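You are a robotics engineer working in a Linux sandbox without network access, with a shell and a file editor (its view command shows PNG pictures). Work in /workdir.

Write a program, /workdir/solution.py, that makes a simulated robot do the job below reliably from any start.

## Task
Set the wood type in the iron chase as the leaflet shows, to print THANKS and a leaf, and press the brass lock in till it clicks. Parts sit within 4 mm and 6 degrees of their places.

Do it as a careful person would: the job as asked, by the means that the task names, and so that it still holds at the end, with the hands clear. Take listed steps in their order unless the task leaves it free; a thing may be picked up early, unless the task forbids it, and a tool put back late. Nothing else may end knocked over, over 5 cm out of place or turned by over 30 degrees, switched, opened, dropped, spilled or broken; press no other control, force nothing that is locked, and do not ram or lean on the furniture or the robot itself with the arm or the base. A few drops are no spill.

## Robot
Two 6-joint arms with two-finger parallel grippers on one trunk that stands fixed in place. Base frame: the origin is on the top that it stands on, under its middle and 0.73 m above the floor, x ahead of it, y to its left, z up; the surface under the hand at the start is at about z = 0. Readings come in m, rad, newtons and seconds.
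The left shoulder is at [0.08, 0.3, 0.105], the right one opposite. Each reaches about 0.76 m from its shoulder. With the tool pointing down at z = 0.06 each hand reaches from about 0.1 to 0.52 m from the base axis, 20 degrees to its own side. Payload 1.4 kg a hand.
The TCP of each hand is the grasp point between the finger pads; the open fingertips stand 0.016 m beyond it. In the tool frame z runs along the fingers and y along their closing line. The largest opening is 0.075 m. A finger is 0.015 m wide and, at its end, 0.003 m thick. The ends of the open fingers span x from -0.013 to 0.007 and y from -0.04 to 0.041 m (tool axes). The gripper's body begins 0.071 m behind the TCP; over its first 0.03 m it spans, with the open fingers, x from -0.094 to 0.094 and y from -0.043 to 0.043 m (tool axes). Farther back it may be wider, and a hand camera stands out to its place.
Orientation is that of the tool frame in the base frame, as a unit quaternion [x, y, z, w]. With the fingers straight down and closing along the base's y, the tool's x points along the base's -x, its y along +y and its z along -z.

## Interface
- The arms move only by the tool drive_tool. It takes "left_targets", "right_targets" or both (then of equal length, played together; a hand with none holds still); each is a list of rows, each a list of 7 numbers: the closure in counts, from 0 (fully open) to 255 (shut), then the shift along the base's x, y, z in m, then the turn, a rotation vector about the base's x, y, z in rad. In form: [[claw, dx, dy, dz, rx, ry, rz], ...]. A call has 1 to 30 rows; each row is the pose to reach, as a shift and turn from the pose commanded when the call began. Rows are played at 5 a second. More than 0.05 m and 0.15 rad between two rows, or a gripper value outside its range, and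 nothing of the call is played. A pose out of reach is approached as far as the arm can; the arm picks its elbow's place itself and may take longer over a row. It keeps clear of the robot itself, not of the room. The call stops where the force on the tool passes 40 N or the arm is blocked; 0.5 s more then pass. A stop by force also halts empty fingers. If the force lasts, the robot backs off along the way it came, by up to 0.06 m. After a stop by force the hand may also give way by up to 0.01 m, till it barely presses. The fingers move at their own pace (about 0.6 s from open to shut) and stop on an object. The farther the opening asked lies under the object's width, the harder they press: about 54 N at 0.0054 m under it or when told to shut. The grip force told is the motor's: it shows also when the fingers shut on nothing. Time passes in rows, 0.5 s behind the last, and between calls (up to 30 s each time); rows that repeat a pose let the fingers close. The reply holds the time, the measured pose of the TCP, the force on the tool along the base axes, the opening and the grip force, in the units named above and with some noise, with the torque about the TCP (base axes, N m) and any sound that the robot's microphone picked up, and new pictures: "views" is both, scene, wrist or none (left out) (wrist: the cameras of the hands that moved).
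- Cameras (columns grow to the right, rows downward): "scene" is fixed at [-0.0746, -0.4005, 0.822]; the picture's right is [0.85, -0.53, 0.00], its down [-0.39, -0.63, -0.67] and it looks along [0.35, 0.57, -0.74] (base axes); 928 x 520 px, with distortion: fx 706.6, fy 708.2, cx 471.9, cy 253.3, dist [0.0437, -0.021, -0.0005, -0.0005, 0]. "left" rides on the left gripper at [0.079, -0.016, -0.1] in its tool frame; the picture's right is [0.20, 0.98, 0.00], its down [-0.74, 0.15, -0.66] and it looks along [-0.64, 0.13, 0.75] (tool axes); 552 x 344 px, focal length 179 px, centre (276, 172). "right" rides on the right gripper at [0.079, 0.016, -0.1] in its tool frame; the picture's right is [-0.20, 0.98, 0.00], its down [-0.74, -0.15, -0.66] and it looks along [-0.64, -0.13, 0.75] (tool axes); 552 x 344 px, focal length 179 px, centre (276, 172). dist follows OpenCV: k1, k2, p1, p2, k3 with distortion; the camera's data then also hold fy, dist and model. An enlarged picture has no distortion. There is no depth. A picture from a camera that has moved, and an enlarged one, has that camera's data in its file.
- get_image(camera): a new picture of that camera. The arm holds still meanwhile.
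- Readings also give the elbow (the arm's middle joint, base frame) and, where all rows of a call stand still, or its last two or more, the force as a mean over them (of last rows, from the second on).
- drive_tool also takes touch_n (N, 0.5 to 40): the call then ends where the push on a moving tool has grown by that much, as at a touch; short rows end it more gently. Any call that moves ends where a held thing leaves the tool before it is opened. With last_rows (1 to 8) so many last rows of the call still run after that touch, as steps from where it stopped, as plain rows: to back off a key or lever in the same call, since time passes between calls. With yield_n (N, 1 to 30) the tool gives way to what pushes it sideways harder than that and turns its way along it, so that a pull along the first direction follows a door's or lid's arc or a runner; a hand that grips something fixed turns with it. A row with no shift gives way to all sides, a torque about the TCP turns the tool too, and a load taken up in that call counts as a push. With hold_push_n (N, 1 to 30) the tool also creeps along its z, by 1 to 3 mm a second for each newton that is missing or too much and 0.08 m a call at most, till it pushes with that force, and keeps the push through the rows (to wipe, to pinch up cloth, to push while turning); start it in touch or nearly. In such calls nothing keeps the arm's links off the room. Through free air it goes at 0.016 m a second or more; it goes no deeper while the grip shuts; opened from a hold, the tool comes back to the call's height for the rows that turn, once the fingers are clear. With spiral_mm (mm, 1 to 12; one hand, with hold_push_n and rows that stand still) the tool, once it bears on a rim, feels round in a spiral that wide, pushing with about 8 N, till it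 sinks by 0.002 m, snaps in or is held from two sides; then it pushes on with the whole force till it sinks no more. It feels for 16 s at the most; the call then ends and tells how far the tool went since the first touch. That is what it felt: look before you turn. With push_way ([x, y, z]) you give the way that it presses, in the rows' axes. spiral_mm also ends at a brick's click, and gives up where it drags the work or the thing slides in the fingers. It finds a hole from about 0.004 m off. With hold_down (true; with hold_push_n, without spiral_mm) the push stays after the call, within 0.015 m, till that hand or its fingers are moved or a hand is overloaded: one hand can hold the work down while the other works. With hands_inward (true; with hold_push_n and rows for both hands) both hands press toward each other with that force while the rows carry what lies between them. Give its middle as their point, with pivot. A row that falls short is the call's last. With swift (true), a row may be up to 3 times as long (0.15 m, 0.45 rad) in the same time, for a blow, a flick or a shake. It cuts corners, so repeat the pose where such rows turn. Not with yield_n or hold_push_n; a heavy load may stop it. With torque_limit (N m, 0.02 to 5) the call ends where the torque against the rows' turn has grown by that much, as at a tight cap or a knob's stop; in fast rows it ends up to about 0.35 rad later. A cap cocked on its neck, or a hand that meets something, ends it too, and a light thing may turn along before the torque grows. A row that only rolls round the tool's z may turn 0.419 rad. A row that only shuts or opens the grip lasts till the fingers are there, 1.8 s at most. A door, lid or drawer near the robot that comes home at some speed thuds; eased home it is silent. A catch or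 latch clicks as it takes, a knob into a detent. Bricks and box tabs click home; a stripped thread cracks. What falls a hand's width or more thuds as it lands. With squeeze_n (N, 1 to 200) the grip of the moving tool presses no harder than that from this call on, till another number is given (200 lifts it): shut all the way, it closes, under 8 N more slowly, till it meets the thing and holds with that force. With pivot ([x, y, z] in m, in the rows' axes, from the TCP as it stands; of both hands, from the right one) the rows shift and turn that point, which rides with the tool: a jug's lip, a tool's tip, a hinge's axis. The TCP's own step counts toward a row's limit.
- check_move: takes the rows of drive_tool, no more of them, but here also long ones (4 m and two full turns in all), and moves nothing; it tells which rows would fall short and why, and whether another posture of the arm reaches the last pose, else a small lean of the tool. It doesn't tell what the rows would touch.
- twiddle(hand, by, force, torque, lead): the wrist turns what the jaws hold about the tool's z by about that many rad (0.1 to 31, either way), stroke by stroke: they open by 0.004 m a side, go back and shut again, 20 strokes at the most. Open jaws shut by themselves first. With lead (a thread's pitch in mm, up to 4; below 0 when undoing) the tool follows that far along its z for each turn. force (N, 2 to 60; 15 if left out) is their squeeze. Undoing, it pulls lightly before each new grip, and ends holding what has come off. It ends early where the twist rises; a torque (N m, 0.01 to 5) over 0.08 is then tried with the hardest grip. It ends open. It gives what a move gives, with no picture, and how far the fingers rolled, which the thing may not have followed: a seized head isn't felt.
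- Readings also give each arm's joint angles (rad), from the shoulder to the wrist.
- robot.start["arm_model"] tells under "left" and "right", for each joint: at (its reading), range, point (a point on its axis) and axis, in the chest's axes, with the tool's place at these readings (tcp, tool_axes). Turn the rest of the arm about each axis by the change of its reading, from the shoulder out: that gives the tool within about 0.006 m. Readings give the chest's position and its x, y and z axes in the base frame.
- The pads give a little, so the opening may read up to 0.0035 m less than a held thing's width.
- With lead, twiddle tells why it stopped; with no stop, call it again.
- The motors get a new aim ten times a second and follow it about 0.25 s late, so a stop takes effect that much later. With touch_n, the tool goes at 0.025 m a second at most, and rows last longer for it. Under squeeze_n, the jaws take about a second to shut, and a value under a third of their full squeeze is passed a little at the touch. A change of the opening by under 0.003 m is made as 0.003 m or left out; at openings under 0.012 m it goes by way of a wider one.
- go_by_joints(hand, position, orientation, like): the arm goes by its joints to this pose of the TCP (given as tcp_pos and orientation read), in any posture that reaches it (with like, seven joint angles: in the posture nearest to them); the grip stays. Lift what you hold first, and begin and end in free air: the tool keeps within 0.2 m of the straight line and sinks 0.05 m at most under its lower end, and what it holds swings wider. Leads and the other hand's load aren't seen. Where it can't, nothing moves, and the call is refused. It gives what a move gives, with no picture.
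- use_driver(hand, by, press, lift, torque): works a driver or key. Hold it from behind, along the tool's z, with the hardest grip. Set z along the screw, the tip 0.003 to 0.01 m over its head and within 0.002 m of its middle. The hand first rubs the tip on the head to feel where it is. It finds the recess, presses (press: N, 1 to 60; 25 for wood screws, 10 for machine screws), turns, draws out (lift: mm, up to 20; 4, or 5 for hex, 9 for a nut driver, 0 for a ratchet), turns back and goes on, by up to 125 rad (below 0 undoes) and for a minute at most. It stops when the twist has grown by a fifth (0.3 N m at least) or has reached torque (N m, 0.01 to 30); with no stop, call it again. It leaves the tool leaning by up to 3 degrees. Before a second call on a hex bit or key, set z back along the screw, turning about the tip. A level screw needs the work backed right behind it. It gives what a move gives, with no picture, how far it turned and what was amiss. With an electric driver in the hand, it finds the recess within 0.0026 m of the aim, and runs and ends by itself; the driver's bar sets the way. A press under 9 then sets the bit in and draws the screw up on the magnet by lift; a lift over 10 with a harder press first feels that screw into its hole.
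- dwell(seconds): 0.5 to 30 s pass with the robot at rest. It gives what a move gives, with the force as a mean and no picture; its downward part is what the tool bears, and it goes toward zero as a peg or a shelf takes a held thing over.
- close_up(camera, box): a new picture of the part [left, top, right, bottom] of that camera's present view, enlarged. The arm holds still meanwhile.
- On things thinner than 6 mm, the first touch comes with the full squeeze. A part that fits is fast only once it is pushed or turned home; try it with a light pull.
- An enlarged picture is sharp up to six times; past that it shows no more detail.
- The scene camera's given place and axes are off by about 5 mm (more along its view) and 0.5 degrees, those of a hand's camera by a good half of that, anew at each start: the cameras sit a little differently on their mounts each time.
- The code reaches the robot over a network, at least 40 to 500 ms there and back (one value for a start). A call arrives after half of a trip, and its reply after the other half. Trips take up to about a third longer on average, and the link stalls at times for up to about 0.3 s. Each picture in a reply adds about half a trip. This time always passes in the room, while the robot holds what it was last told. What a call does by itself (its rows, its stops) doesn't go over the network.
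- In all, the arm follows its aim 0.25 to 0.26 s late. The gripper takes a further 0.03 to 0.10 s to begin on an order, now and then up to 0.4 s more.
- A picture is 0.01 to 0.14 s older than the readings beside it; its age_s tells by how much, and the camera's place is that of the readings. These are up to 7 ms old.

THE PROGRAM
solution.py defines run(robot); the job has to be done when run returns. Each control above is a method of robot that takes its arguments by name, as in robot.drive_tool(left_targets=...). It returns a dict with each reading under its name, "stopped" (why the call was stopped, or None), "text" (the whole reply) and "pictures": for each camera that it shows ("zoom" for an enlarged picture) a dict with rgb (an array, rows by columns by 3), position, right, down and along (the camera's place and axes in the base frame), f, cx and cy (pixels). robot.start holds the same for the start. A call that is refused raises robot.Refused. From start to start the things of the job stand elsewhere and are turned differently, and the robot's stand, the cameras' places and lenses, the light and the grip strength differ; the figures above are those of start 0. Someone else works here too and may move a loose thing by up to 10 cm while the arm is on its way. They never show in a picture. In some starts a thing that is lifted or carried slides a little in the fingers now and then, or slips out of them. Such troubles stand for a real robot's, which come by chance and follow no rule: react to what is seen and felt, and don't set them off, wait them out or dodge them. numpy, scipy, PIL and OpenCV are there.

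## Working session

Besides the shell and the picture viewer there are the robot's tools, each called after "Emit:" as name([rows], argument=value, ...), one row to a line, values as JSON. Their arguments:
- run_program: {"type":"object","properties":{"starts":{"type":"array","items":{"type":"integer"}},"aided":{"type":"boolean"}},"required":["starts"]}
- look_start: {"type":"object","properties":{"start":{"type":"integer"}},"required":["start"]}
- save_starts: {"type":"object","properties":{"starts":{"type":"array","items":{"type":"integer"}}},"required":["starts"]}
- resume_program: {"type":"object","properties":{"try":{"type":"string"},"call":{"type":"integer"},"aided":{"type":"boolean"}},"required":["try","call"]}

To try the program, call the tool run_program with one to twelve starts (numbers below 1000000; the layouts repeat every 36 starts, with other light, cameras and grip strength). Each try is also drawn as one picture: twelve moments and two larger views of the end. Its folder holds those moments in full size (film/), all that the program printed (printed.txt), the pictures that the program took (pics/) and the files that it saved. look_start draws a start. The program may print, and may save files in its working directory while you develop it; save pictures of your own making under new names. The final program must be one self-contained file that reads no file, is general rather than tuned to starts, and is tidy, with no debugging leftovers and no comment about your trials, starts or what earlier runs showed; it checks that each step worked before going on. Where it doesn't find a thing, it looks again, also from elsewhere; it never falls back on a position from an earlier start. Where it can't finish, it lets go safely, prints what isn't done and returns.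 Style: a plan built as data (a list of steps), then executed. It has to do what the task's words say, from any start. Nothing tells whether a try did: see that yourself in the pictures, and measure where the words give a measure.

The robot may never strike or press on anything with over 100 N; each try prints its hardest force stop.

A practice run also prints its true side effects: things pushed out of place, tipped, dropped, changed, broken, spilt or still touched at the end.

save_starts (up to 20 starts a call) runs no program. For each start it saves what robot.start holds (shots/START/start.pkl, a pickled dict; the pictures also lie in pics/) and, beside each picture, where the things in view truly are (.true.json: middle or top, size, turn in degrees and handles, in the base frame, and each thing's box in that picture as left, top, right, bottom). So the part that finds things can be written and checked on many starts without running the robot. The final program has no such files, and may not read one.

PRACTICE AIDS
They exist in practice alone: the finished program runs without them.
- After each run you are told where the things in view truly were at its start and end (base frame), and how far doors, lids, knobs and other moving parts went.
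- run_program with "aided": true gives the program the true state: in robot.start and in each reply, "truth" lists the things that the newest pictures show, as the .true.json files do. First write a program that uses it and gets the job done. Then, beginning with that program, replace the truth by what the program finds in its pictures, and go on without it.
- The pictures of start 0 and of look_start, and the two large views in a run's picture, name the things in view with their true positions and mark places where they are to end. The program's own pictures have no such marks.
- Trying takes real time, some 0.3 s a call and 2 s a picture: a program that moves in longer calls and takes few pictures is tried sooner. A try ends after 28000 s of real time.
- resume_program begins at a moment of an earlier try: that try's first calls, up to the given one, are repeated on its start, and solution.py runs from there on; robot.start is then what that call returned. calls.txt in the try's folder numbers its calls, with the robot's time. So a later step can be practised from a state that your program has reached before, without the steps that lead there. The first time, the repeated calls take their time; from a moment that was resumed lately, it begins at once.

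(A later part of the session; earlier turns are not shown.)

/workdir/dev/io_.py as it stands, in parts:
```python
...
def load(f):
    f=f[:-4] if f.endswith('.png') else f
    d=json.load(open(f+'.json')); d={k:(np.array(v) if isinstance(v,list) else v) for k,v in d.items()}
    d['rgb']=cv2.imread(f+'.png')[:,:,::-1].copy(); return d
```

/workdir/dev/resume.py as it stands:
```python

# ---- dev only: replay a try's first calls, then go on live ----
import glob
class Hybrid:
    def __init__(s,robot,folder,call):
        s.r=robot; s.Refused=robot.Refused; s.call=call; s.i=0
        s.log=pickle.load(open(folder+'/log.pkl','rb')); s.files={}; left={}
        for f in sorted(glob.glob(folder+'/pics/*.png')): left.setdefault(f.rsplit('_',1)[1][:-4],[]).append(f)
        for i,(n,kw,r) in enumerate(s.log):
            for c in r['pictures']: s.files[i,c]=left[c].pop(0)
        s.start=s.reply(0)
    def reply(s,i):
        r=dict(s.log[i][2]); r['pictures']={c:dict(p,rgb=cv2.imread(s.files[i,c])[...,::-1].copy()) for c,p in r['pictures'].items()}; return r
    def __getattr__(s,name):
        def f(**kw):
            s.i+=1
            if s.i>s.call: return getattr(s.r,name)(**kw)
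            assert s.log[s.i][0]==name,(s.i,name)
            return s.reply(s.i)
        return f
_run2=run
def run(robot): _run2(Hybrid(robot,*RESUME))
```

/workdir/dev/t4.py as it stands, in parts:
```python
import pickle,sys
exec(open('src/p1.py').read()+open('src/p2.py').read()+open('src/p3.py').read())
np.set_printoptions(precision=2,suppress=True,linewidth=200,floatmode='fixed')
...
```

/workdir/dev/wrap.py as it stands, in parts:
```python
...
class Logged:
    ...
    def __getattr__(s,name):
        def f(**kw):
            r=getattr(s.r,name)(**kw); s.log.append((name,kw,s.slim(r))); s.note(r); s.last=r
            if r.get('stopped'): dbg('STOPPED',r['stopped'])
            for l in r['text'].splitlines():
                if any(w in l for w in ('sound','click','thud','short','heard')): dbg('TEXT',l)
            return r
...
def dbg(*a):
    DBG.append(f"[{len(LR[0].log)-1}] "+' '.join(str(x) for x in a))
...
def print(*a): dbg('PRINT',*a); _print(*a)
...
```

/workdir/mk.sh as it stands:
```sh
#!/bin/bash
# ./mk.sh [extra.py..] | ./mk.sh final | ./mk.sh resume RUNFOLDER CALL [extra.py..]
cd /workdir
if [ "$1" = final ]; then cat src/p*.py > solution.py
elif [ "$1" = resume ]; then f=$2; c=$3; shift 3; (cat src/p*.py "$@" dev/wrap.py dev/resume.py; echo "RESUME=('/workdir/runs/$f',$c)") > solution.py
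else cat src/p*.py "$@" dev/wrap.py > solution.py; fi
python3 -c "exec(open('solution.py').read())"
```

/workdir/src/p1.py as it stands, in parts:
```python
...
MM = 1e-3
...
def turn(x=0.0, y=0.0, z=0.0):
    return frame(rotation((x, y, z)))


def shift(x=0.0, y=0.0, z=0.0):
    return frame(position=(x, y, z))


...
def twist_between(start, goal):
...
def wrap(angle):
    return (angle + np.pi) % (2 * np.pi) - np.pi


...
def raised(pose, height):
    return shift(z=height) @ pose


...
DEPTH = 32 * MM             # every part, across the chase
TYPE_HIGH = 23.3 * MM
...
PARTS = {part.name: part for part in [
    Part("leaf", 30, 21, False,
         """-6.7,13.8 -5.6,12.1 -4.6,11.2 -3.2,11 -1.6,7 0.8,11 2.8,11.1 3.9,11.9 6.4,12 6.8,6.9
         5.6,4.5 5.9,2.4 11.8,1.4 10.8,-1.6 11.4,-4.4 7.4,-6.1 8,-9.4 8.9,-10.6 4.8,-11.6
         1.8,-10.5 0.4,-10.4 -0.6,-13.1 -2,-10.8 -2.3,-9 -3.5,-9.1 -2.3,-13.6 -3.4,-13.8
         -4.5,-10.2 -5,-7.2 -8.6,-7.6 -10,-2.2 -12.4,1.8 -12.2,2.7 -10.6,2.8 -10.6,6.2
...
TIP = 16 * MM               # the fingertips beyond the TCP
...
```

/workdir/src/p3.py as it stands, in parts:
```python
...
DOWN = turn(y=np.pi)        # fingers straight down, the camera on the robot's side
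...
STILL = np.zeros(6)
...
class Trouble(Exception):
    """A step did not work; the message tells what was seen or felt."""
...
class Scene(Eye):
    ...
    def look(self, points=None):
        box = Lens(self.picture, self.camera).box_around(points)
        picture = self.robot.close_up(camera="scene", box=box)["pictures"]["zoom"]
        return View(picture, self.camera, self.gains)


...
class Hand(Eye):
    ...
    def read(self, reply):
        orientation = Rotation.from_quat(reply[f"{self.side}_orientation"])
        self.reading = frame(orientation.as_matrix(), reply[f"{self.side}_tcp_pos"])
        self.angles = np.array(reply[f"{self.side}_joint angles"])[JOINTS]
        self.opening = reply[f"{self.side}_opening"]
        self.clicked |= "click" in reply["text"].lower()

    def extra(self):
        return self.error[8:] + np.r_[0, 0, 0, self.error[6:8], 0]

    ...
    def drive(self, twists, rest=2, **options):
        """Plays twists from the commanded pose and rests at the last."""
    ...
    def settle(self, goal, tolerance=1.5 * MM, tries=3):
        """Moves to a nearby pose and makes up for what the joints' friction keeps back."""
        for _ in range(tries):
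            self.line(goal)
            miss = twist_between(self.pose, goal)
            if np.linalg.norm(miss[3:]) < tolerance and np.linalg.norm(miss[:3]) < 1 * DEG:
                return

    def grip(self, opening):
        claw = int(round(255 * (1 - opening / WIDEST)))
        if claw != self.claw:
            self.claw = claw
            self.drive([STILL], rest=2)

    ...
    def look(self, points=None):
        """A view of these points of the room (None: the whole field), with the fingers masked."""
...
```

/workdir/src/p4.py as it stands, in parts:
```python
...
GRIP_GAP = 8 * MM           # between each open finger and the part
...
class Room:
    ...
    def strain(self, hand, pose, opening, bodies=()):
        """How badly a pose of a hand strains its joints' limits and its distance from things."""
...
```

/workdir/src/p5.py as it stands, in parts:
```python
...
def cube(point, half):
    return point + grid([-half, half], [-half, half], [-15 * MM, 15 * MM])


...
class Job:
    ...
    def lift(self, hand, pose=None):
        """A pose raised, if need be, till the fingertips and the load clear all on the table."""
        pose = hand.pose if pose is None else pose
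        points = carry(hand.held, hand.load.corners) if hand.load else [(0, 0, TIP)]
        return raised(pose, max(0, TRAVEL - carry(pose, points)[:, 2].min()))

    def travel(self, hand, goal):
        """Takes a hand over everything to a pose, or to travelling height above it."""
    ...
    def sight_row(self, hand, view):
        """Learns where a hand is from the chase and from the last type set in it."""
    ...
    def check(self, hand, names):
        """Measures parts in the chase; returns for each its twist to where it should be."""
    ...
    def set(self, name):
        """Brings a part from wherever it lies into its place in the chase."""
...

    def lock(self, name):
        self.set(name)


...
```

```bash
cd /workdir; grep -A60 '^\[332\]' runs/012_start0/dbg.txt | cut -c1-260
```

```text
[332]   check ch:0.99/192 ch:0.95/176 T:0.97/36 lock:0.97/78 T [-0.0 -0.7  0.6  0.4 -0.1 -0.0] lock [-1.0 -0.2 -0.1  1.2 -0.0 -1.8]TRUE lock [340  27  25] 90d t0
[335] 20 ch:1.00/128 lock:0.93/82 lock:0.98/120 tool miss [ -0.2   0.1   0.3  -0.5   0.7 -21.0] lock [ 0.2 -0.2 -0.5 82.9  0.0 13.3] F [1.84, -2.65, 0.74] [0.3328, 0.0112, 0.0753] 440.7 TRUE lock [340  27  25] 90d t0
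[338] 10 ch:0.93/149 lock:0.93/67 lock:0.95/54 tool miss [  0.3   0.3   0.1   0.6  -0.3 -11.3] lock [ 0.0  0.1 -0.1 82.3 -0.3 13.8] F [-0.46, 0.57, -0.16] [0.334, 0.0123, 0.0652] 443.8 TRUE lock [340  27  25] 90d t0
[340] 5 ch:0.93/153 lock:0.95/53 lock:0.98/53 tool miss [-0.1  0.2  0.1  0.3 -1.4 -5.9] lock [ 0.4  0.2 -0.3 82.8 -0.2 13.4] F [-0.35, 0.34, 0.68] [0.3345, 0.0114, 0.0599] 445.6 TRUE lock [340  27  25] 90d t0
[342] 5 ch:0.94/207 lock:1.00/63 lock:1.00/57 tool miss [ 0.0  0.1  0.1  0.7 -0.5 -4.1] lock [ 0.6  0.2 -0.2 82.7 -0.1 13.5] F [0.53, -0.5, 0.71] [0.3331, 0.0113, 0.058] 447.3 TRUE lock [340  27  25] 90d t0
[343] right_mean force: [0.11, -0.07, 0.13]
right_wrist_torque: [0.04, 0.0, 0.03]
right_opening: 0.075
right_grip_force: 0.0
right_joint angles: [-0.003, -0.101, 0.0, 1.986, 1.262, 1.567, -0.002]
right_elbow: [0.053, -0.2999, 0.3679]
left joints allow a turn about the tool's z of: [1.396, -2.793]
chest position: [-0.0, 0.0001, 0.105]
chest axes: [[1.0, 0.0, 0.0001], [0.0, 1.0, 0.0], [-0.0001, 0.0, 1.0]]
[344] 5 ch:1.00/122 lock:0.99/79 lock:0.97/63 tool miss [-0.5  0.4  0.0 -0.3 -1.5 -0.4] lock [ 0.7 -0.0 -0.4 83.5  0.4 12.4] F [0.43, -0.35, 4.72] [0.3344, 0.0103, 0.0541] 451.0 TRUE lock [340  27  24] 90d t0
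[345] 
[346] 10 ch:1.00/124 lock:1.00/76 lock:1.00/100 tool miss [-1.0  0.4 -0.1  0.0 -2.0 -0.5] lock [ 0.6 -0.1 -0.7 83.5  1.0 12.2] F [0.33, -1.33, 10.29] [0.3353, 0.0108, 0.0535] 454.9 TRUE lock [340  27  24] 90d t1
[347] TEXT heard: snap
[347] 
[348] 15 ch:0.94/141 lock:0.95/58 lock:0.99/66 tool miss [-1.6  0.6 -0.1 -0.7 -1.1  0.9] lock [ 0.5 -0.0  0.0 83.6  0.2 11.4] F [-0.61, -0.56, 13.62] [0.3345, 0.0103, 0.0513] 458.7 TRUE lock [340  26  23] 90d t0
[349] 
[350] 20 ch:1.00/139 lock:0.94/58 lock:0.94/65 tool miss [-2.0  0.6  0.0 -0.8 -1.0  0.8] lock [ 0.9  0.2  0.0 83.5  0.3 11.7] F [-0.83, -1.46, 19.99] [0.3345, 0.0103, 0.0508] 462.5 TRUE lock [340  26  23] 90d t0
[351] 
[352] 25 ch:0.93/141 lock:0.97/57 lock:0.99/73 tool miss [-2.8  0.6  0.0 -1.0 -0.9  1.3] lock [ 1.6  0.3 -0.0 84.0  0.7 11.0] F [-2.65, -0.01, 23.46] [0.3342, 0.0102, 0.0495] 466.3 TRUE lock [340  26  23] 90d t0
[353] 
[354] 30 ch:0.92/144 lock:0.95/55 lock:0.98/63 tool miss [-3.0  0.3  0.0 -0.9 -0.8  1.4] lock [ 2.0  0.6  0.2 83.7  0.7 11.1] F [-4.18, 0.53, 28.51] [0.3329, 0.0111, 0.0473] 470.0 TRUE lock [340  26  23] 90d t0
[357] PRINT Stopped: something holds the left hand back. Not done: lock lock; inspect ;
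[357] cpu 19 pics 154
```

```bash
cd /workdir; python3 - <<'E'
import pickle,numpy as np
L=pickle.load(open('runs/012_start0/log.pkl','rb'))
print([ (k,v) for k,v in L[347][2].items() if 'hear' in k]); print(L[347][2]['text'][:200])
for i in range(353,len(L)):
    n,kw,r=L[i]
    print(i,n,np.round(kw.get('left_targets',[[0]])[-1],4),r['left_tcp_pos'],r['left_force'],r['stopped'])
E
```

```text
[('heard', 'snap')]
clock: 458.7
left_tcp_pos: [0.3345, 0.0103, 0.0513]
left_orientation: [0.697, 0.715, -0.007, 0.049]
left_force: [-0.6, -1.1, 15.1]
left_mean force: [-0.61, -0.56, 13.62]
left_still pressing with: 15
l
353 drive_tool [255.   0.   0.   0.   0.   0.   0.] [0.3329, 0.0111, 0.0473] [-4.0, -0.4, 30.2] NoneTraceback (most recent call last):
  File "<stdin>", line 6, in <module>
KeyError: 'left_tcp_pos'
```

```bash
cd /workdir; python3 - <<'E'
import pickle,numpy as np
L=pickle.load(open('runs/012_start0/log.pkl','rb'))
for i in range(353,len(L)):
    n,kw,r=L[i]
    print(i,n,np.round(kw.get('left_targets',[[0]])[-1],4),r.get('left_tcp_pos'),r.get('left_force'),r['stopped'])
E
```

```text
353 drive_tool [255.   0.   0.   0.   0.   0.   0.] [0.3329, 0.0111, 0.0473] [-4.0, -0.4, 30.2] None
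354 close_up [0] None None None
355 drive_tool [ 2.55e+02 -2.00e-04  2.00e-04  1.89e-02  0.00e+00  0.00e+00  0.00e+00] [0.3338, 0.0102, 0.05] [-4.5, 2.8, 20.5] None
356 drive_tool [ 2.55e+02 -1.10e-03  1.10e-03  1.62e-02  4.20e-03  4.40e-03  1.40e-03] [0.3341, 0.0105, 0.0508] [-5.0, 2.3, 13.6] None
357 drive_tool [ 2.55e+02  2.40e-03 -1.90e-03 -3.15e-02  1.00e-04 -2.00e-04 -4.20e-03] [0.3341, 0.0098, 0.0485] [-4.0, 0.9, 28.8] None
```

```bash
cd /workdir
python3 - <<'E'
import re
p=open('src/p3.py').read()
p=p.replace('''        self.clicked |= "click" in reply["text"].lower()
''','''        self.clicked |= any(word in str(reply.get("heard")) for word in ("snap", "click"))
''')
p=p.replace('''    def grip(self, opening):
''','''    def push(self, force):
        """Presses along the fingers with a force, then draws back till the hand is free."""
        self.drive([STILL], rest=14, hold_push_n=force)
        pressed = self.reading
        for _ in range(6):
            self.drive([np.r_[0, 0, 0, -pressed[:3, 2] * back * MM] for back in (6, 12, 18)], rest=1)
            if self.reading[2, 3] > pressed[2, 3] + 8 * MM:
                break
        self.command = self.reading

    def grip(self, opening):
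''')
open('src/p3.py','w').write(p)
p=open('src/p5.py').read()
p=p.replace('''    def lock(self, name):
        self.set(name)
''','''    def press(self, hand, name, force):
        """Pushes a part in the chase down with the shut fingertips."""
        room = self.room
        top = room.seated[name] @ shift(z=max(TYPE_HIGH, PARTS[name].height))
        tool = min((top @ turn(z=yaw) @ DOWN @ shift(-2 * MM, 0, -TIP) for yaw in (0, np.pi)),
                   key=lambda tool: room.strain(hand, tool, 0) + 0.1 * abs(twist_between(hand.pose, tool)[2]))
        self.travel(hand, tool)
        hand.grip(0)
        for height in (10 * MM, 5 * MM):
            self.sight_row(hand, hand.look(cube(top[:3, 3], 45 * MM)))
            hand.settle(raised(tool, height), tries=2)
        hand.push(force)
        hand.settle(self.lift(hand), tolerance=6 * MM)
        hand.grip(DEPTH + 2 * GRIP_GAP)

    def lock(self, name):
        self.set(name)
        hand = self.busy
        for force in (20, 26, 30):
            self.press(hand, name, force)
            self.check(hand, [name])
            if hand.clicked:
                return
        raise Trouble("the lock did not click")
''')
open('src/p5.py','w').write(p)
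p=open('dev/wrap.py').read()
p=p.replace("            if r.get('stopped'): dbg('STOPPED',r['stopped'])\n","            if r.get('stopped'): dbg('STOPPED',r['stopped'])\n            if 'hold_push_n' in kw: dbg('PUSH',kw['hold_push_n'],r['left_tcp_pos'],r['left_force'],r['right_force'])\n")
open('dev/wrap.py','w').write(p)
E
./mk.sh
```

```text
(no output)
```

Emit:
run_program(starts=[1,2,3,4,5,6], aided=true)

```text
start 1: the program ran to its end; ended at 397 s after 358 calls; force stops 0; side effects: none; picture: runs/013_start1/film.png
truly, at the start (base frame, m): leaf block middle [0.298, 0.357, 0.012], turned 142.0 degrees; letter s block middle [0.096, -0.049, 0.012], turned 43.0 degrees; letter k block middle [0.392, 0.09, 0.012], turned -158.0 degrees; letter n block middle [0.387, -0.054, 0.012], turned 128.0 degrees; letter a block middle [0.18, 0.123, 0.012], turned -36.0 degrees; letter h block middle [0.073, 0.141, 0.012], turned 10.0 degrees; letter t block middle [0.236, -0.052, 0.012], turned -97.0 degrees; brass lock middle [0.379, 0.201, 0.011], turned -173.0 degrees; leaf pane middle [0.43, -0.307, 0.01], turned 35.0 degrees; leaf pane middle [0.429, -0.228, 0.01], turned 134.0 degrees; leaf pane middle [0.315, -0.307, 0.01], turned -165.0 degrees; leaf pane middle [0.295, -0.235, 0.01], turned 91.0 degrees; iron chase middle [0.29, 0.11, 0.012], turned -90.0 degrees; thanks type leaflet middle [0.534, 0.096, 0.133], turned -94.0 degrees; large silicone mat middle [0.31, -0.49, 0.001], turned -90.0 degrees; leaf frame middle [0.31, -0.492, 0.006], turned -90.0 degrees
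truly, at the end (base frame, m): leaf block middle [0.291, 0.19, 0.024], turned -90.0 degrees; letter s block middle [0.291, 0.165, 0.024], turned -90.0 degrees; letter k block middle [0.29, 0.144, 0.024], turned -90.0 degrees; letter n block middle [0.29, 0.121, 0.024], turned 90.0 degrees; letter a block middle [0.291, 0.096, 0.024], turned -90.0 degrees; letter h block middle [0.29, 0.072, 0.024], turned -90.0 degrees; letter t block middle [0.29, 0.05, 0.024], turned -90.0 degrees; brass lock middle [0.29, 0.026, 0.023], turned 89.0 degrees; leaf pane middle [0.315, -0.307, 0.01], turned -165.0 degrees; leaf pane middle [0.2, -0.329, 0.01], turned 74.0 degrees; leaf pane middle [0.295, -0.235, 0.01], turned 91.0 degrees; leaf pane middle [0.187, -0.241, 0.01], turned 89.0 degrees; leaf pane middle [0.43, -0.307, 0.01], turned 35.0 degrees; iron chase middle [0.29, 0.11, 0.012], turned -90.0 degrees; leaf pane middle [0.429, -0.228, 0.01], turned 134.0 degrees; large silicone mat middle [0.31, -0.49, 0.001], turned -90.0 degrees
N: the fingers did not get down beside the N

start 2: the program ran to its end; ended at 487 s after 358 calls; force stops 0; side effects: none; picture: runs/013_start2/film.png
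truly, at the start (base frame, m): leaf block middle [0.412, 0.302, 0.012], turned -179.0 degrees; letter s block middle [0.325, -0.021, 0.012], turned -131.0 degrees; letter k block middle [0.203, 0.211, 0.012], turned 173.0 degrees; letter n block middle [0.411, 0.125, 0.012], turned -148.0 degrees; letter a block middle [0.469, -0.048, 0.012], turned 100.0 degrees; letter h block middle [0.259, 0.243, 0.012], turned -142.0 degrees; letter t block middle [0.218, -0.003, 0.012], turned -111.0 degrees; brass lock middle [0.273, 0.41, 0.011], turned 29.0 degrees; iron chase middle [0.34, 0.21, 0.012], turned -90.0 degrees; leaf pane middle [0.365, -0.207, 0.01], turned -165.0 degrees; leaf frame middle [0.36, -0.392, 0.006], turned -90.0 degrees; large silicone mat middle [0.36, -0.39, 0.001], turned -90.0 degrees; leaf pane middle [0.48, -0.207, 0.01], turned 35.0 degrees; leaf pane middle [0.25, -0.229, 0.01], turned 74.0 degrees; thanks type leaflet middle [0.59, 0.214, 0.133], turned -101.0 degrees; leaf pane middle [0.345, -0.135, 0.01], turned 91.0 degrees
truly, at the end (base frame, m): leaf block middle [0.34, 0.29, 0.024], turned -90.0 degrees; letter s block middle [0.34, 0.265, 0.024], turned 90.0 degrees; letter k block middle [0.34, 0.244, 0.024], turned -90.0 degrees; letter n block middle [0.34, 0.221, 0.024], turned 90.0 degrees; letter a block middle [0.34, 0.196, 0.024], turned -90.0 degrees; letter h block middle [0.341, 0.172, 0.024], turned 90.0 degrees; letter t block middle [0.34, 0.15, 0.024], turned -90.0 degrees; brass lock middle [0.34, 0.126, 0.023], turned -90.0 degrees; leaf pane middle [0.25, -0.229, 0.01], turned 74.0 degrees; iron chase middle [0.34, 0.21, 0.012], turned -90.0 degrees; leaf frame middle [0.36, -0.392, 0.006], turned -90.0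 degrees; large silicone mat middle [0.36, -0.39, 0.001], turned -90.0 degrees; leaf pane middle [0.365, -0.207, 0.01], turned -165.0 degrees; leaf pane middle [0.237, -0.141, 0.01], turned 89.0 degrees; leaf pane middle [0.345, -0.135, 0.01], turned 91.0 degrees; leaf pane middle [0.244, -0.558, 0.01], turned -94.0 degrees

start 3: the program ran to its end; ended at 583 s after 351 calls; force stops 0; side effects: none; picture: runs/013_start3/film.png
truly, at the start (base frame, m): leaf block middle [0.259, 0.179, 0.012], turned -60.0 degrees; letter s block middle [0.407, 0.247, 0.012], turned -179.0 degrees; letter n block middle [0.266, 0.305, 0.012], turned -61.0 degrees; letter a block middle [0.384, -0.008, 0.012], turned -4.0 degrees; letter h block middle [0.303, 0.467, 0.012], turned 176.0 degrees; letter t block middle [0.314, 0.516, 0.012], turned 178.0 degrees; brass lock middle [0.399, 0.088, 0.011], turned 16.0 degrees; iron chase middle [0.34, 0.26, 0.012], turned -90.0 degrees; leaf frame middle [0.36, -0.342, 0.006], turned -90.0 degrees; large silicone mat middle [0.36, -0.34, 0.001], turned -90.0 degrees; thanks type leaflet middle [0.577, 0.352, 0.133], turned -99.0 degrees; leaf pane middle [0.365, -0.157, 0.01], turned -165.0 degrees; leaf pane middle [0.48, -0.157, 0.01], turned 35.0 degrees; leaf pane middle [0.25, -0.179, 0.01], turned 74.0 degrees; leaf pane middle [0.345, -0.085, 0.01], turned 91.0 degrees; leaf pane middle [0.345, -0.526, 0.01], turned 38.0 degrees
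truly, at the end (base frame, m): leaf block middle [0.34, 0.34, 0.024], turned -90.0 degrees; letter s block middle [0.341, 0.315, 0.024], turned 90.0 degrees; letter k block middle [0.34, 0.294, 0.024], turned -90.0 degrees; letter n block middle [0.34, 0.271, 0.024], turned 90.0 degrees; letter a block middle [0.34, 0.246, 0.024], turned -90.0 degrees; letter h block middle [0.341, 0.222, 0.024], turned -90.0 degrees; letter t block middle [0.34, 0.2, 0.024], turned -91.0 degrees; brass lock middle [0.34, 0.176, 0.023], turned -90.0 degrees; iron chase middle [0.34, 0.26, 0.012], turned -90.0 degrees; leaf frame middle [0.36, -0.342, 0.006], turned -90.0 degrees; large silicone mat middle [0.36, -0.34, 0.001], turned -90.0 degrees; leaf pane middle [0.25, -0.179, 0.01], turned 74.0 degrees; leaf pane middle [0.365, -0.157, 0.01], turned -165.0 degrees; leaf pane middle [0.237, -0.091, 0.01], turned 89.0 degrees; leaf pane middle [0.244, -0.508, 0.01], turned -94.0 degrees; leaf pane middle [0.345, -0.085, 0.01], turned 91.0 degrees

start 4: the program ran to its end; ended at 474 s after 350 calls; force stops 0; side effects: none; picture: runs/013_start4/film.png
truly, at the start (base frame, m): leaf block middle [0.37, 0.155, 0.012], turned 60.0 degrees; letter s block middle [0.256, -0.051, 0.012], turned 51.0 degrees; letter k block middle [0.304, 0.257, 0.012], turned -97.0 degrees; letter n block middle [0.3, -0.133, 0.012], turned -47.0 degrees; letter a block middle [0.067, -0.105, 0.012], turned 31.0 degrees; letter h block middle [0.381, 0.216, 0.012], turned -144.0 degrees; letter t block middle [0.191, 0.064, 0.012], turned 61.0 degrees; brass lock middle [0.281, 0.37, 0.011], turned 123.0 degrees; leaf pane middle [0.43, -0.307, 0.01], turned 35.0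 degrees; leaf pane middle [0.429, -0.228, 0.01], turned 134.0 degrees; leaf pane middle [0.315, -0.307, 0.01], turned -165.0 degrees; leaf pane middle [0.295, -0.235, 0.01], turned 91.0 degrees; leaf pane middle [0.2, -0.329, 0.01], turned 74.0 degrees; iron chase middle [0.29, 0.11, 0.012], turned -90.0 degrees; thanks type leaflet middle [0.528, 0.095, 0.133], turned -90.0 degrees; large silicone mat middle [0.31, -0.49, 0.001], turned -90.0 degrees
truly, at the end (base frame, m): leaf block middle [0.29, 0.19, 0.024], turned -90.0 degrees; letter s block middle [0.29, 0.165, 0.024], turned -90.0 degrees; letter k block middle [0.29, 0.144, 0.024], turned -90.0 degrees; letter n block middle [0.29, 0.121, 0.024], turned -90.0 degrees; letter a block middle [0.29, 0.096, 0.024], turned -90.0 degrees; letter h block middle [0.29, 0.072, 0.024], turned 90.0 degrees; letter t block middle [0.29, 0.05, 0.024], turned -90.0 degrees; brass lock middle [0.29, 0.026, 0.023], turned 90.0 degrees; leaf pane middle [0.315, -0.307, 0.01], turned -165.0 degrees; leaf pane middle [0.2, -0.329, 0.01], turned 74.0 degrees; leaf pane middle [0.295, -0.235, 0.01], turned 91.0 degrees; leaf pane middle [0.187, -0.241, 0.01], turned 89.0 degrees; leaf pane middle [0.43, -0.307, 0.01], turned 35.0 degrees; leaf pane middle [0.429, -0.228, 0.01], turned 134.0 degrees; iron chase middle [0.29, 0.11, 0.012], turned -90.0 degrees; large silicone mat middle [0.31, -0.49, 0.001], turned -90.0 degrees

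start 5: the program ran to its end; ended at 469 s after 348 calls; force stops 0; side effects: none; picture: runs/013_start5/film.png
truly, at the start (base frame, m): leaf block middle [0.243, 0.286, 0.012], turned 3.0 degrees; letter s block middle [0.319, -0.083, 0.012], turned -93.0 degrees; letter k block middle [0.297, 0.401, 0.012], turned -176.0 degrees; letter n block middle [0.165, 0.043, 0.012], turned -52.0 degrees; letter a block middle [0.418, 0.118, 0.012], turned -152.0 degrees; letter h block middle [0.102, 0.142, 0.012], turned 146.0 degrees; letter t block middle [0.384, 0.285, 0.012], turned 116.0 degrees; brass lock middle [0.266, 0.229, 0.011], turned 118.0 degrees; leaf pane middle [0.365, -0.307, 0.01], turned -165.0 degrees; leaf pane middle [0.48, -0.307, 0.01], turned 35.0 degrees; leaf pane middle [0.345, -0.235, 0.01], turned 91.0 degrees; leaf pane middle [0.479, -0.228, 0.01], turned 134.0 degrees; iron chase middle [0.34, 0.11, 0.012], turned -90.0 degrees; large silicone mat middle [0.36, -0.49, 0.001], turned -90.0 degrees; leaf frame middle [0.36, -0.492, 0.006], turned -90.0 degrees; thanks type leaflet middle [0.57, 0.123, 0.133], turned -92.0 degrees
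truly, at the end (base frame, m): leaf block middle [0.341, 0.19, 0.024], turned -90.0 degrees; letter s block middle [0.34, 0.165, 0.024], turned -90.0 degrees; letter k block middle [0.34, 0.144, 0.024], turned -90.0 degrees; letter n block middle [0.341, 0.121, 0.024], turned -90.0 degrees; letter a block middle [0.34, 0.096, 0.024], turned -90.0 degrees; letter h block middle [0.34, 0.072, 0.024], turned 90.0 degrees; letter t block middle [0.34, 0.05, 0.024], turned -90.0 degrees; brass lock middle [0.34, 0.026, 0.023], turned 90.0 degrees; leaf pane middle [0.25, -0.329, 0.01], turned 74.0 degrees; leaf pane middle [0.237, -0.241, 0.01], turned 89.0 degrees; leaf pane middle [0.365, -0.307, 0.01], turned -165.0 degrees; leaf pane middle [0.345, -0.235, 0.01], turned 91.0 degrees; iron chase middle [0.34, 0.11, 0.012], turned -90.0 degrees; large silicone mat middle [0.36, -0.49, 0.001], turned -90.0 degrees; leaf frame middle [0.36, -0.492, 0.006], turned -90.0 degrees; leaf pane middle [0.48, -0.307, 0.01], turned 35.0 degrees

start 6: the program ran to its end; ended at 417 s after 314 calls; force stops 0; side effects: none; picture: runs/013_start6/film.png
truly, at the start (base frame, m): leaf block middle [0.174, 0.015, 0.012], turned 96.0 degrees; letter s block middle [0.293, -0.065, 0.012], turned 161.0 degrees; letter k block middle [0.347, 0.321, 0.012], turned 18.0 degrees; letter n block middle [0.33, -0.013, 0.012], turned -81.0 degrees; letter a block middle [0.147, 0.12, 0.012], turned 30.0 degrees; letter h block middle [0.411, 0.059, 0.012], turned -167.0 degrees; letter t block middle [0.253, 0.239, 0.012], turned -56.0 degrees; brass lock middle [0.435, -0.063, 0.011], turned -131.0 degrees; leaf pane middle [0.365, -0.257, 0.01], turned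 -165.0 degrees; leaf pane middle [0.48, -0.257, 0.01], turned 35.0 degrees; thanks type leaflet middle [0.546, 0.265, 0.133], turned -89.0 degrees; leaf pane middle [0.345, -0.185, 0.01], turned 91.0 degrees; iron chase middle [0.34, 0.16, 0.012], turned -90.0 degrees; leaf pane middle [0.479, -0.178, 0.01], turned 134.0 degrees; large silicone mat middle [0.36, -0.44, 0.001], turned -90.0 degrees; leaf frame middle [0.36, -0.442, 0.006], turned -90.0 degrees
truly, at the end (base frame, m): leaf block middle [0.341, 0.24, 0.024], turned -90.0 degrees; letter s block middle [0.341, 0.215, 0.024], turned 90.0 degrees; letter k block middle [0.34, 0.194, 0.024], turned -90.0 degrees; letter n block middle [0.341, 0.171, 0.024], turned -90.0 degrees; letter a block middle [0.34, 0.146, 0.024], turned -90.0 degrees; letter h block middle [0.341, 0.122, 0.024], turned 90.0 degrees; letter t block middle [0.34, 0.1, 0.024], turned -90.0 degrees; brass lock middle [0.34, 0.077, 0.025], turned -91.0 degrees; iron chase middle [0.34, 0.16, 0.012], turned -90.0 degrees; leaf pane middle [0.345, -0.185, 0.01], turned 91.0 degrees; thanks type leaflet middle [0.549, 0.271, 0.133], turned -89.0 degrees; leaf pane middle [0.237, -0.191, 0.01], turned 89.0 degrees; leaf pane middle [0.479, -0.178, 0.01], turned 134.0 degrees; leaf pane middle [0.365, -0.257, 0.01], turned -165.0 degrees; leaf pane middle [0.48, -0.257, 0.01], turned 35.0 degrees
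leaf: the left arm stopped in row 7 (left hand): the held thing left the tool; the commanded pose is now the measured one
Stopped: the right hand has no clear way to [0.3 0.1 0.1]. Not done: lock lock; inspect ;
```

```bash
cd /workdir; cat > dev/brief.sh <<'E'
#!/bin/bash
# brief view of dbg
for f in "$@"; do echo "## $f"; grep -E 'PRINT|STOPPED|TEXT|PUSH|plan|cpu|Error|File' runs/$f/dbg.txt | cut -c1-150; done
E
chmod +x dev/brief.sh; head -60 runs/013_start6/dbg.txt | cut -c1-190; echo ...; tail -22 runs/013_start6/dbg.txt | cut -c1-190; dev/brief.sh 013_start6
```

```text
[5] study scene reg True chase (349,154,0 -90d t0) leaflet (461,258,0 3d t0) walls [] {'leaflet': 0.48}
[7] study left reg True chase (349,154,0 -90d t0) leaflet (461,258,0 3d t0) walls [np.float64(0.518)] {'leaflet': 0.48, 1: 0.23}
[8] register left ch:0.94/926 err [-0.3  0.4 -0.1 -1.2  0.1  1.3] [ 4.1 -3.8] cal True
[9] study left reg True chase (349,154,0 -90d t0) leaflet (461,258,0 3d t0) walls [np.float64(0.518)] {'leaflet': 0.48, 1: 0.23}
[10]   id left {K0.83 T0.65} K:1.00/163 -> K 0.92 (358,318,-4 18d t0) TRUE k [347 321  12] 18d t0
[11]   id left {lock0.92 T0.76} lock:1.00/183 -> lock 0.96 (446,-73,-2 49d t0) TRUE lock [435 -63  11] -131d t0
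[12]   id left {S0.79 N0.60} S:1.00/169 -> S 0.90 (302,-75,-2 161d t0) TRUE s [293 -65  12] 161d t0
[13]   id left {T0.81 S0.58} T:1.00/153 -> T 0.91 (262,235,-3 -56d t0) TRUE t [253 239  12] -56d t0
[14]   id left {N0.79 H0.75} N:1.00/199 H:1.00/166 -> N 0.89 (339,-21,-2 99d t0) TRUE n [330 -13  12] -81d t0
[15]   id left {K0.37 S0.34} K:0.29/33 S:0.29/32 H:1.00/97 -> H 0.67 (421,53,-1 13d t0) TRUE h [411  59  12] -167d t0
[16] study scene reg True chase (349,154,0 -90d t0) leaflet (461,258,0 3d t0) walls [np.float64(0.518)] {'leaflet': 0.48, 1: 0.23}
[17]   id scene {H0.84 N0.76} H:1.00/167 N:0.78/157 -> H 0.92 (424,56,-5 12d t0) TRUE h [411  59  12] -167d t0
[18]   id scene {A0.84 K0.69} A:0.98/197 -> A 0.91 (158,119,-9 30d t0) TRUE a [147 120  12] 30d t0
[19]   id scene {leaf0.84 A0.68} leaf:0.98/201 -> leaf 0.91 (183,12,-6 96d t0) TRUE leaf [174  15  12] 96d t0
[20]   id scene {N0.43 H0.39} N:0.11/23 H:0.11/22 K:0.15/29 -> None at [ 352.0 -268.0] TRUE leaf pane [ 480 -257   10] 35d t0
[21]   id scene {N0.13 K0.11} -> None at [ 510.0 -274.0] TRUE leaf pane [ 480 -257   10] 35d t0
[21] ===== leaf
[21] plan leaf (181,8,0 96d t0) left q2 p0 via None
[24]   id left {leaf0.81 A0.64} leaf:0.99/205 -> leaf 0.90 (183,7,-0 96d t1) TRUE leaf [174  15  12] 96d t0
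[26]   id left {leaf0.84 K0.66} leaf:0.97/197 -> leaf 0.90 (183,8,0 96d t1) TRUE leaf [174  15  12] 96d t0
[30] STOPPED stopped in row 7 (left hand): the held thing left the tool; the commanded pose is now the measured one
[30] PRINT leaf: the left arm stopped in row 7 (left hand): the held thing left the tool; the commanded pose is now the measured one
[34] study left reg True chase (349,154,0 -90d t0) leaflet (461,258,0 3d t0) walls [np.float64(0.518)] {'leaflet': 0.48, 1: 0.23}
[35]   id left leaf:0.95/194 {lock0.62 K0.55} lock:0.30/46 K:0.20/37 T:0.28/41 -> None at [ 240.0 -192.0] TRUE s [293 -65  12] 161d t0
[36]   id left {leaf0.84 A0.60} leaf:0.99/208 -> leaf 0.92 (183,8,0 96d t1) TRUE leaf [174  16  12] 96d t0
[36] plan leaf (183,8,0 96d t0) left q2 p0 via None
[38]   id left {leaf0.82 A0.63} leaf:0.99/208 -> leaf 0.91 (183,8,-0 96d t1) TRUE leaf [174  16  12] 96d t0
[41]   id left {leaf0.84 K0.66} leaf:0.98/200 -> leaf 0.91 (183,8,0 96d t0) TRUE leaf [174  16  12] 96d t0
[46]   watch leaf:0.96/197 (182,8,51 96d t1) held [ 0.2 -0.6  0.2  0.4 -0.1 24.4] lag [0.9 0.6 1.7]
[50]   watch ch:0.96/253 ch:0.96/149 inch [ -0.3   0.3  -0.2 -70.7  -1.0  52.5] held [ 0.2 -0.6  0.2  0.4 -0.1 24.4] lag [0.0 0.0 0.0]
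[52]   watch ch:1.00/139 inch [  0.0   0.3  -0.0 -71.6   0.9  43.4] held [ 0.2 -0.6  0.2  0.4 -0.1 24.3] lag [-0.7  0.3 -2.4]
[54]   watch ch:1.00/140 inch [ -0.0   0.3   0.1 -72.0  -0.4  33.9] held [ 0.2 -0.6  0.2  0.5 -0.1 24.3] lag [-0.0 -0.1 -2.2]
[56]   watch ch:1.00/135 inch [ -0.2   0.4   0.1 -72.3  -0.3  29.7] held [ 0.2 -0.6  0.2  0.5 -0.1 24.3] lag [ 0.2 -0.4 -1.8]
[58]   watch ch:1.00/132 inch [ -0.1   0.4   0.1 -72.1   0.5  18.7] held [ 0.2 -0.6  0.2  0.5 -0.1 24.2] lag [-0.4 -0.1 -2.5]
[61]   watch ch:1.00/111 inch [ -0.3  -1.4  -0.0 -82.5   0.3  17.5] held [ 0.2 -0.6  0.2  0.5 -0.1 24.2] lag [-0.3  7.1 -2.8]
[64]   watch ch:1.00/123 inch [ -0.1  -2.1  -0.1 -80.4   0.5  13.7] held [ 0.2 -0.6  0.2  0.5 -0.1 24.2] lag [-0.0  1.5 -6.6]
[69]   check ch:1.00/245 ch:0.96/165 leaf:0.98/139 leaf [ 0.7 -0.2  0.1 -0.9 -0.3  0.6]TRUE leaf [340 240  24] -90d t0
[69] ===== S
[69] plan S (301,-73,0 161d t0) left q2 p0 via None
[72]   id left {S0.81 N0.60} S:0.99/174 -> S 0.90 (303,-72,-0 161d t1) TRUE s [293 -65  12] 161d t0
[75]   id left {S0.80 K0.63} S:0.99/163 -> S 0.89 (303,-72,1 161d t1) TRUE s [293 -65  12] 161d t0
[81]   watch S:0.93/152 S:0.77/64 (303,-71,56 161d t1) held [ 0.2 -0.3  0.0  0.4 -0.2 24.0] lag [-0.6 -0.3 -2.0]
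[84]   watch ch:0.95/338 leaf:1.00/138 ch:1.00/187 leaf:0.97/122 inch [ -0.5   0.2   0.2 -41.6  -1.1  48.9] held [ 0.2 -0.3  0.0  0.4 -0.2 23.9] lag [0.0 0.0 0.0]
[86]   watch ch:1.00/177 leaf:0.97/124 inch [ -0.2   0.0  -0.3 -47.6  -0.4  42.4] held [ 0.2 -0.3 -0.0  0.4 -0.2 23.9] lag [ 0.5 -0.8 -1.4]
[88]   watch ch:0.99/167 leaf:0.96/122 inch [  0.0  -0.2  -0.3 -47.5   0.5  35.9] held [ 0.2 -0.3 -0.0  0.4 -0.2 23.9] lag [ 0.1 -0.7 -3.4]
[90]   watch ch:1.00/162 leaf:0.94/120 inch [ -0.0  -0.1  -0.3 -47.8   0.5  29.6] held [ 0.2 -0.3 -0.0  0.4 -0.2 23.9] lag [-0.2 -1.0 -3.0]
[92]   watch ch:0.97/145 leaf:0.93/89 S:0.89/47 inch [ -0.3   2.4  -0.9 -48.4   0.2  17.2] held [ 0.5  2.2  0.6  0.8 -0.2 24.6] lag [-0.2 -0.9 -3.0]
[95]   watch ch:0.94/183 leaf:0.92/69 inch [ -0.4   0.6  -1.1 -55.0   0.1  15.3] held [ 0.5  2.2  0.6  0.8 -0.2 24.6] lag [-0.1  7.4 -1.5]
[98]   watch ch:0.98/177 leaf:0.94/72 inch [ -0.1   0.2  -1.3 -54.3   0.5  13.8] held [ 0.5  2.2  0.6  0.8 -0.2 24.6] lag [-0.6  1.2 -6.2]
[103]   check ch:0.90/504 ch:0.94/376 leaf:0.95/81 S:0.98/100 leaf [ 0.2  0.1  0.6 -1.0 -0.6  1.4] S [-0.6 -2.2  0.4 -1.4 -0.4  0.8]TRUE s [340 213  24] 90d t0
[103] ===== K
[103] plan K (356,315,0 18d t0) left q0 p0 via None
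[106]   id left {K0.82 N0.63} K:1.00/172 -> K 0.91 (354,316,-2 18d t0) TRUE k [347 321  12] 18d t0
[109]   id left {K0.85 N0.66} K:1.00/167 -> K 0.93 (354,316,-0 18d t0) TRUE k [347 321  12] 18d t0
[116]   watch K:0.98/164 (355,315,49 18d t0) held [-0.1 -0.2 -0.1 -0.2 -0.2 24.1] lag [ 0.9 -0.9  2.5]
[119]   watch ch:0.98/321 S:1.00/112 ch:1.00/176 S:1.00/112 inch [ -0.2  -0.5   0.4 -26.0   0.2  51.9] held [-0.1 -0.2 -0.1 -0.2 -0.2 24.1] lag [0.0 0.0 0.0]
[121]   watch ch:0.99/161 S:1.00/108 inch [  0.1  -0.3  -0.1 -25.2   0.8  44.1] held [-0.1 -0.2 -0.1 -0.2 -0.2 24.1] lag [-0.7  0.2 -2.9]
[123]   watch ch:0.99/146 S:1.00/104 inch [  0.0  -0.3  -0.2 -25.1   0.9  34.3] held [-0.1 -0.2 -0.1 -0.2 -0.2 24.0] lag [-1.4  0.6 -3.0]
[125]   watch ch:0.99/141 S:0.98/101 inch [ -0.1  -0.2  -0.1 -25.6  -0.0  29.8] held [-0.1 -0.2 -0.1 -0.1 -0.2 24.0] lag [-1.3  0.4 -2.7]
[127]   watch ch:0.99/125 S:0.97/75 inch [ -0.1  -0.3  -0.1 -24.8  -0.3  18.9] held [-0.1 -0.2 -0.1 -0.1 -0.1 24.0] lag [-0.9  1.1 -3.7]
...
[265]   watch ch:0.97/140 H:1.00/120 inch [ 0.3  0.1 -0.1 65.3  0.4 30.1] held [-0.0 -0.7 -0.1  0.0 -0.1 25.6] lag [-0.7 -0.2 -1.1]
[267]   watch ch:0.98/114 H:1.00/81 inch [ 0.0  0.3 -0.1 64.4 -0.3 17.3] held [-0.0 -0.7 -0.1  0.0 -0.1 25.6] lag [-0.3 -1.1 -0.5]
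[270]   watch ch:0.87/120 H:1.00/32 A:0.97/74 T:0.71/17 inch [ 0.1 -0.9 -0.4 58.7  0.4 14.2] held [-0.0 -0.7 -0.1  0.0 -0.1 25.6] lag [-1.1  6.5  2.3]
[273]   watch ch:0.92/126 H:1.00/64 T:0.77/17 inch [ 0.2 -1.1 -0.4 61.1  0.7 12.3] held [-0.0 -0.7 -0.1  0.0 -0.1 25.6] lag [-0.6  1.9 -4.1]
[278]   check ch:0.97/222 ch:0.93/213 H:1.00/65 T:0.96/73 H [ 0.6  0.4  0.2 -0.3 -0.3  0.5] T [ 0.2  0.1  0.3  0.1 -0.5  0.5]TRUE t [340 100  24] -90d t0
[278] ===== lock
[278] plan lock (444,-71,0 49d t0) right q0 p-15 via None
[281] study right reg True chase (349,154,0 -90d t0) leaflet (461,258,0 3d t0) walls [np.float64(0.518)] {'leaflet': 0.48, 1: 0.23}
[282] register right ch:0.91/732 err [-0.7  0.3  0.3  0.8  0.2  0.1] [ 8.9 -5.0] cal True
[285]   id right {lock0.85} lock:1.00/167 -> lock 0.92 (443,-72,-3 49d t0) TRUE lock [435 -63  11] -131d t0
[288]   id right {lock0.93} lock:1.00/152 -> lock 0.96 (443,-72,0 49d t0) TRUE lock [435 -63  11] -131d t0
[294]   watch lock:1.00/152 (443,-74,52 49d t2) held [ 0.2 16.6 -0.3  4.0 -0.3 24.0] lag [0.5 0.7 7.0]
[297]   watch ch:0.91/365 T:0.72/18 H:0.00/0 ch:0.93/344 T:0.40/31 H:1.00/31 lock:1.00/43 inch [ 0.0 -0.9  0.0 86.1  0.3 52.7] held [ 0.0 18.1 -0.3  5.3 -0.2 24.5] lag [0.0 0.0 0.0]
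[299]   watch ch:0.98/331 T:1.00/24 H:0.00/0 inch [-0.2 -0.3  0.4 82.8  1.0 38.9] held [ 0.0 18.1 -0.3  5.3 -0.2 24.5] lag [-0.8 -1.6  1.8]
[301]   watch ch:0.98/300 T:0.00/0 H:1.00/53 inch [-0.4 -0.6  0.5 84.3 -0.2 32.1] held [ 0.0 18.1 -0.3  5.2 -0.2 24.5] lag [-0.4 -1.1  3.5]
[303]   watch ch:0.97/302 T:0.00/0 H:1.00/53 inch [-0.3 -0.3  0.5 83.7  0.1 31.4] held [ 0.0 18.1 -0.3  5.2 -0.2 24.5] lag [-0.3 -1.3  2.3]
[305]   watch ch:0.99/290 T:0.00/0 H:1.00/55 inch [-0.4 -0.4  0.4 84.4 -0.3 27.9] held [ 0.0 18.1 -0.3  5.2 -0.2 24.5] lag [-0.3 -0.5  2.3]
[307]   watch ch:0.98/275 T:1.00/8 H:1.00/4 inch [-0.1 -0.3  0.4 84.2 -0.3 19.5] held [ 0.0 18.1 -0.3  5.3 -0.2 24.5] lag [ 0.1 -1.2  0.8]
[309]   watch ch:0.97/265 T:1.00/11 H:0.00/0 inch [-0.1 -0.2  0.4 84.2 -0.3 15.8] held [ 0.0 18.1 -0.3  5.3 -0.2 24.5] lag [ 0.4 -1.1 -6.8]
[314]   check ch:0.88/356 ch:0.91/315 T:1.00/104 lock:1.00/35 T [-0.2 -0.2  0.3 -1.2 -0.3 -0.6] lock [ 0.3  0.9  1.5  0.7 -0.0 -0.2]TRUE lock [340  77  25] -91d t0
[314] PRINT Stopped: the right hand has no clear way to [0.3 0.1 0.1]. Not done: lock lock; inspect ;
[314] cpu 24 pics 139
## 013_start6
[21] plan leaf (181,8,0 96d t0) left q2 p0 via None
[30] STOPPED stopped in row 7 (left hand): the held thing left the tool; the commanded pose is now the measured one
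[30] PRINT leaf: the left arm stopped in row 7 (left hand): the held thing left the tool; the commanded pose is now the measured one
[36] plan leaf (183,8,0 96d t0) left q2 p0 via None
[69] plan S (301,-73,0 161d t0) left q2 p0 via None
[103] plan K (356,315,0 18d t0) left q0 p0 via None
[138] plan N (338,-20,0 99d t0) left q2 p0 via None
[174] plan A (155,113,0 30d t0) left q0 p0 via None
[209] plan H (420,52,0 12d t0) left q0 p0 via None
[245] plan T (262,233,0 -56d t0) left q0 p0 via None
[278] plan lock (444,-71,0 49d t0) right q0 p-15 via None
[314] PRINT Stopped: the right hand has no clear way to [0.3 0.1 0.1]. Not done: lock lock; inspect ;
[314] cpu 24 pics 139
```

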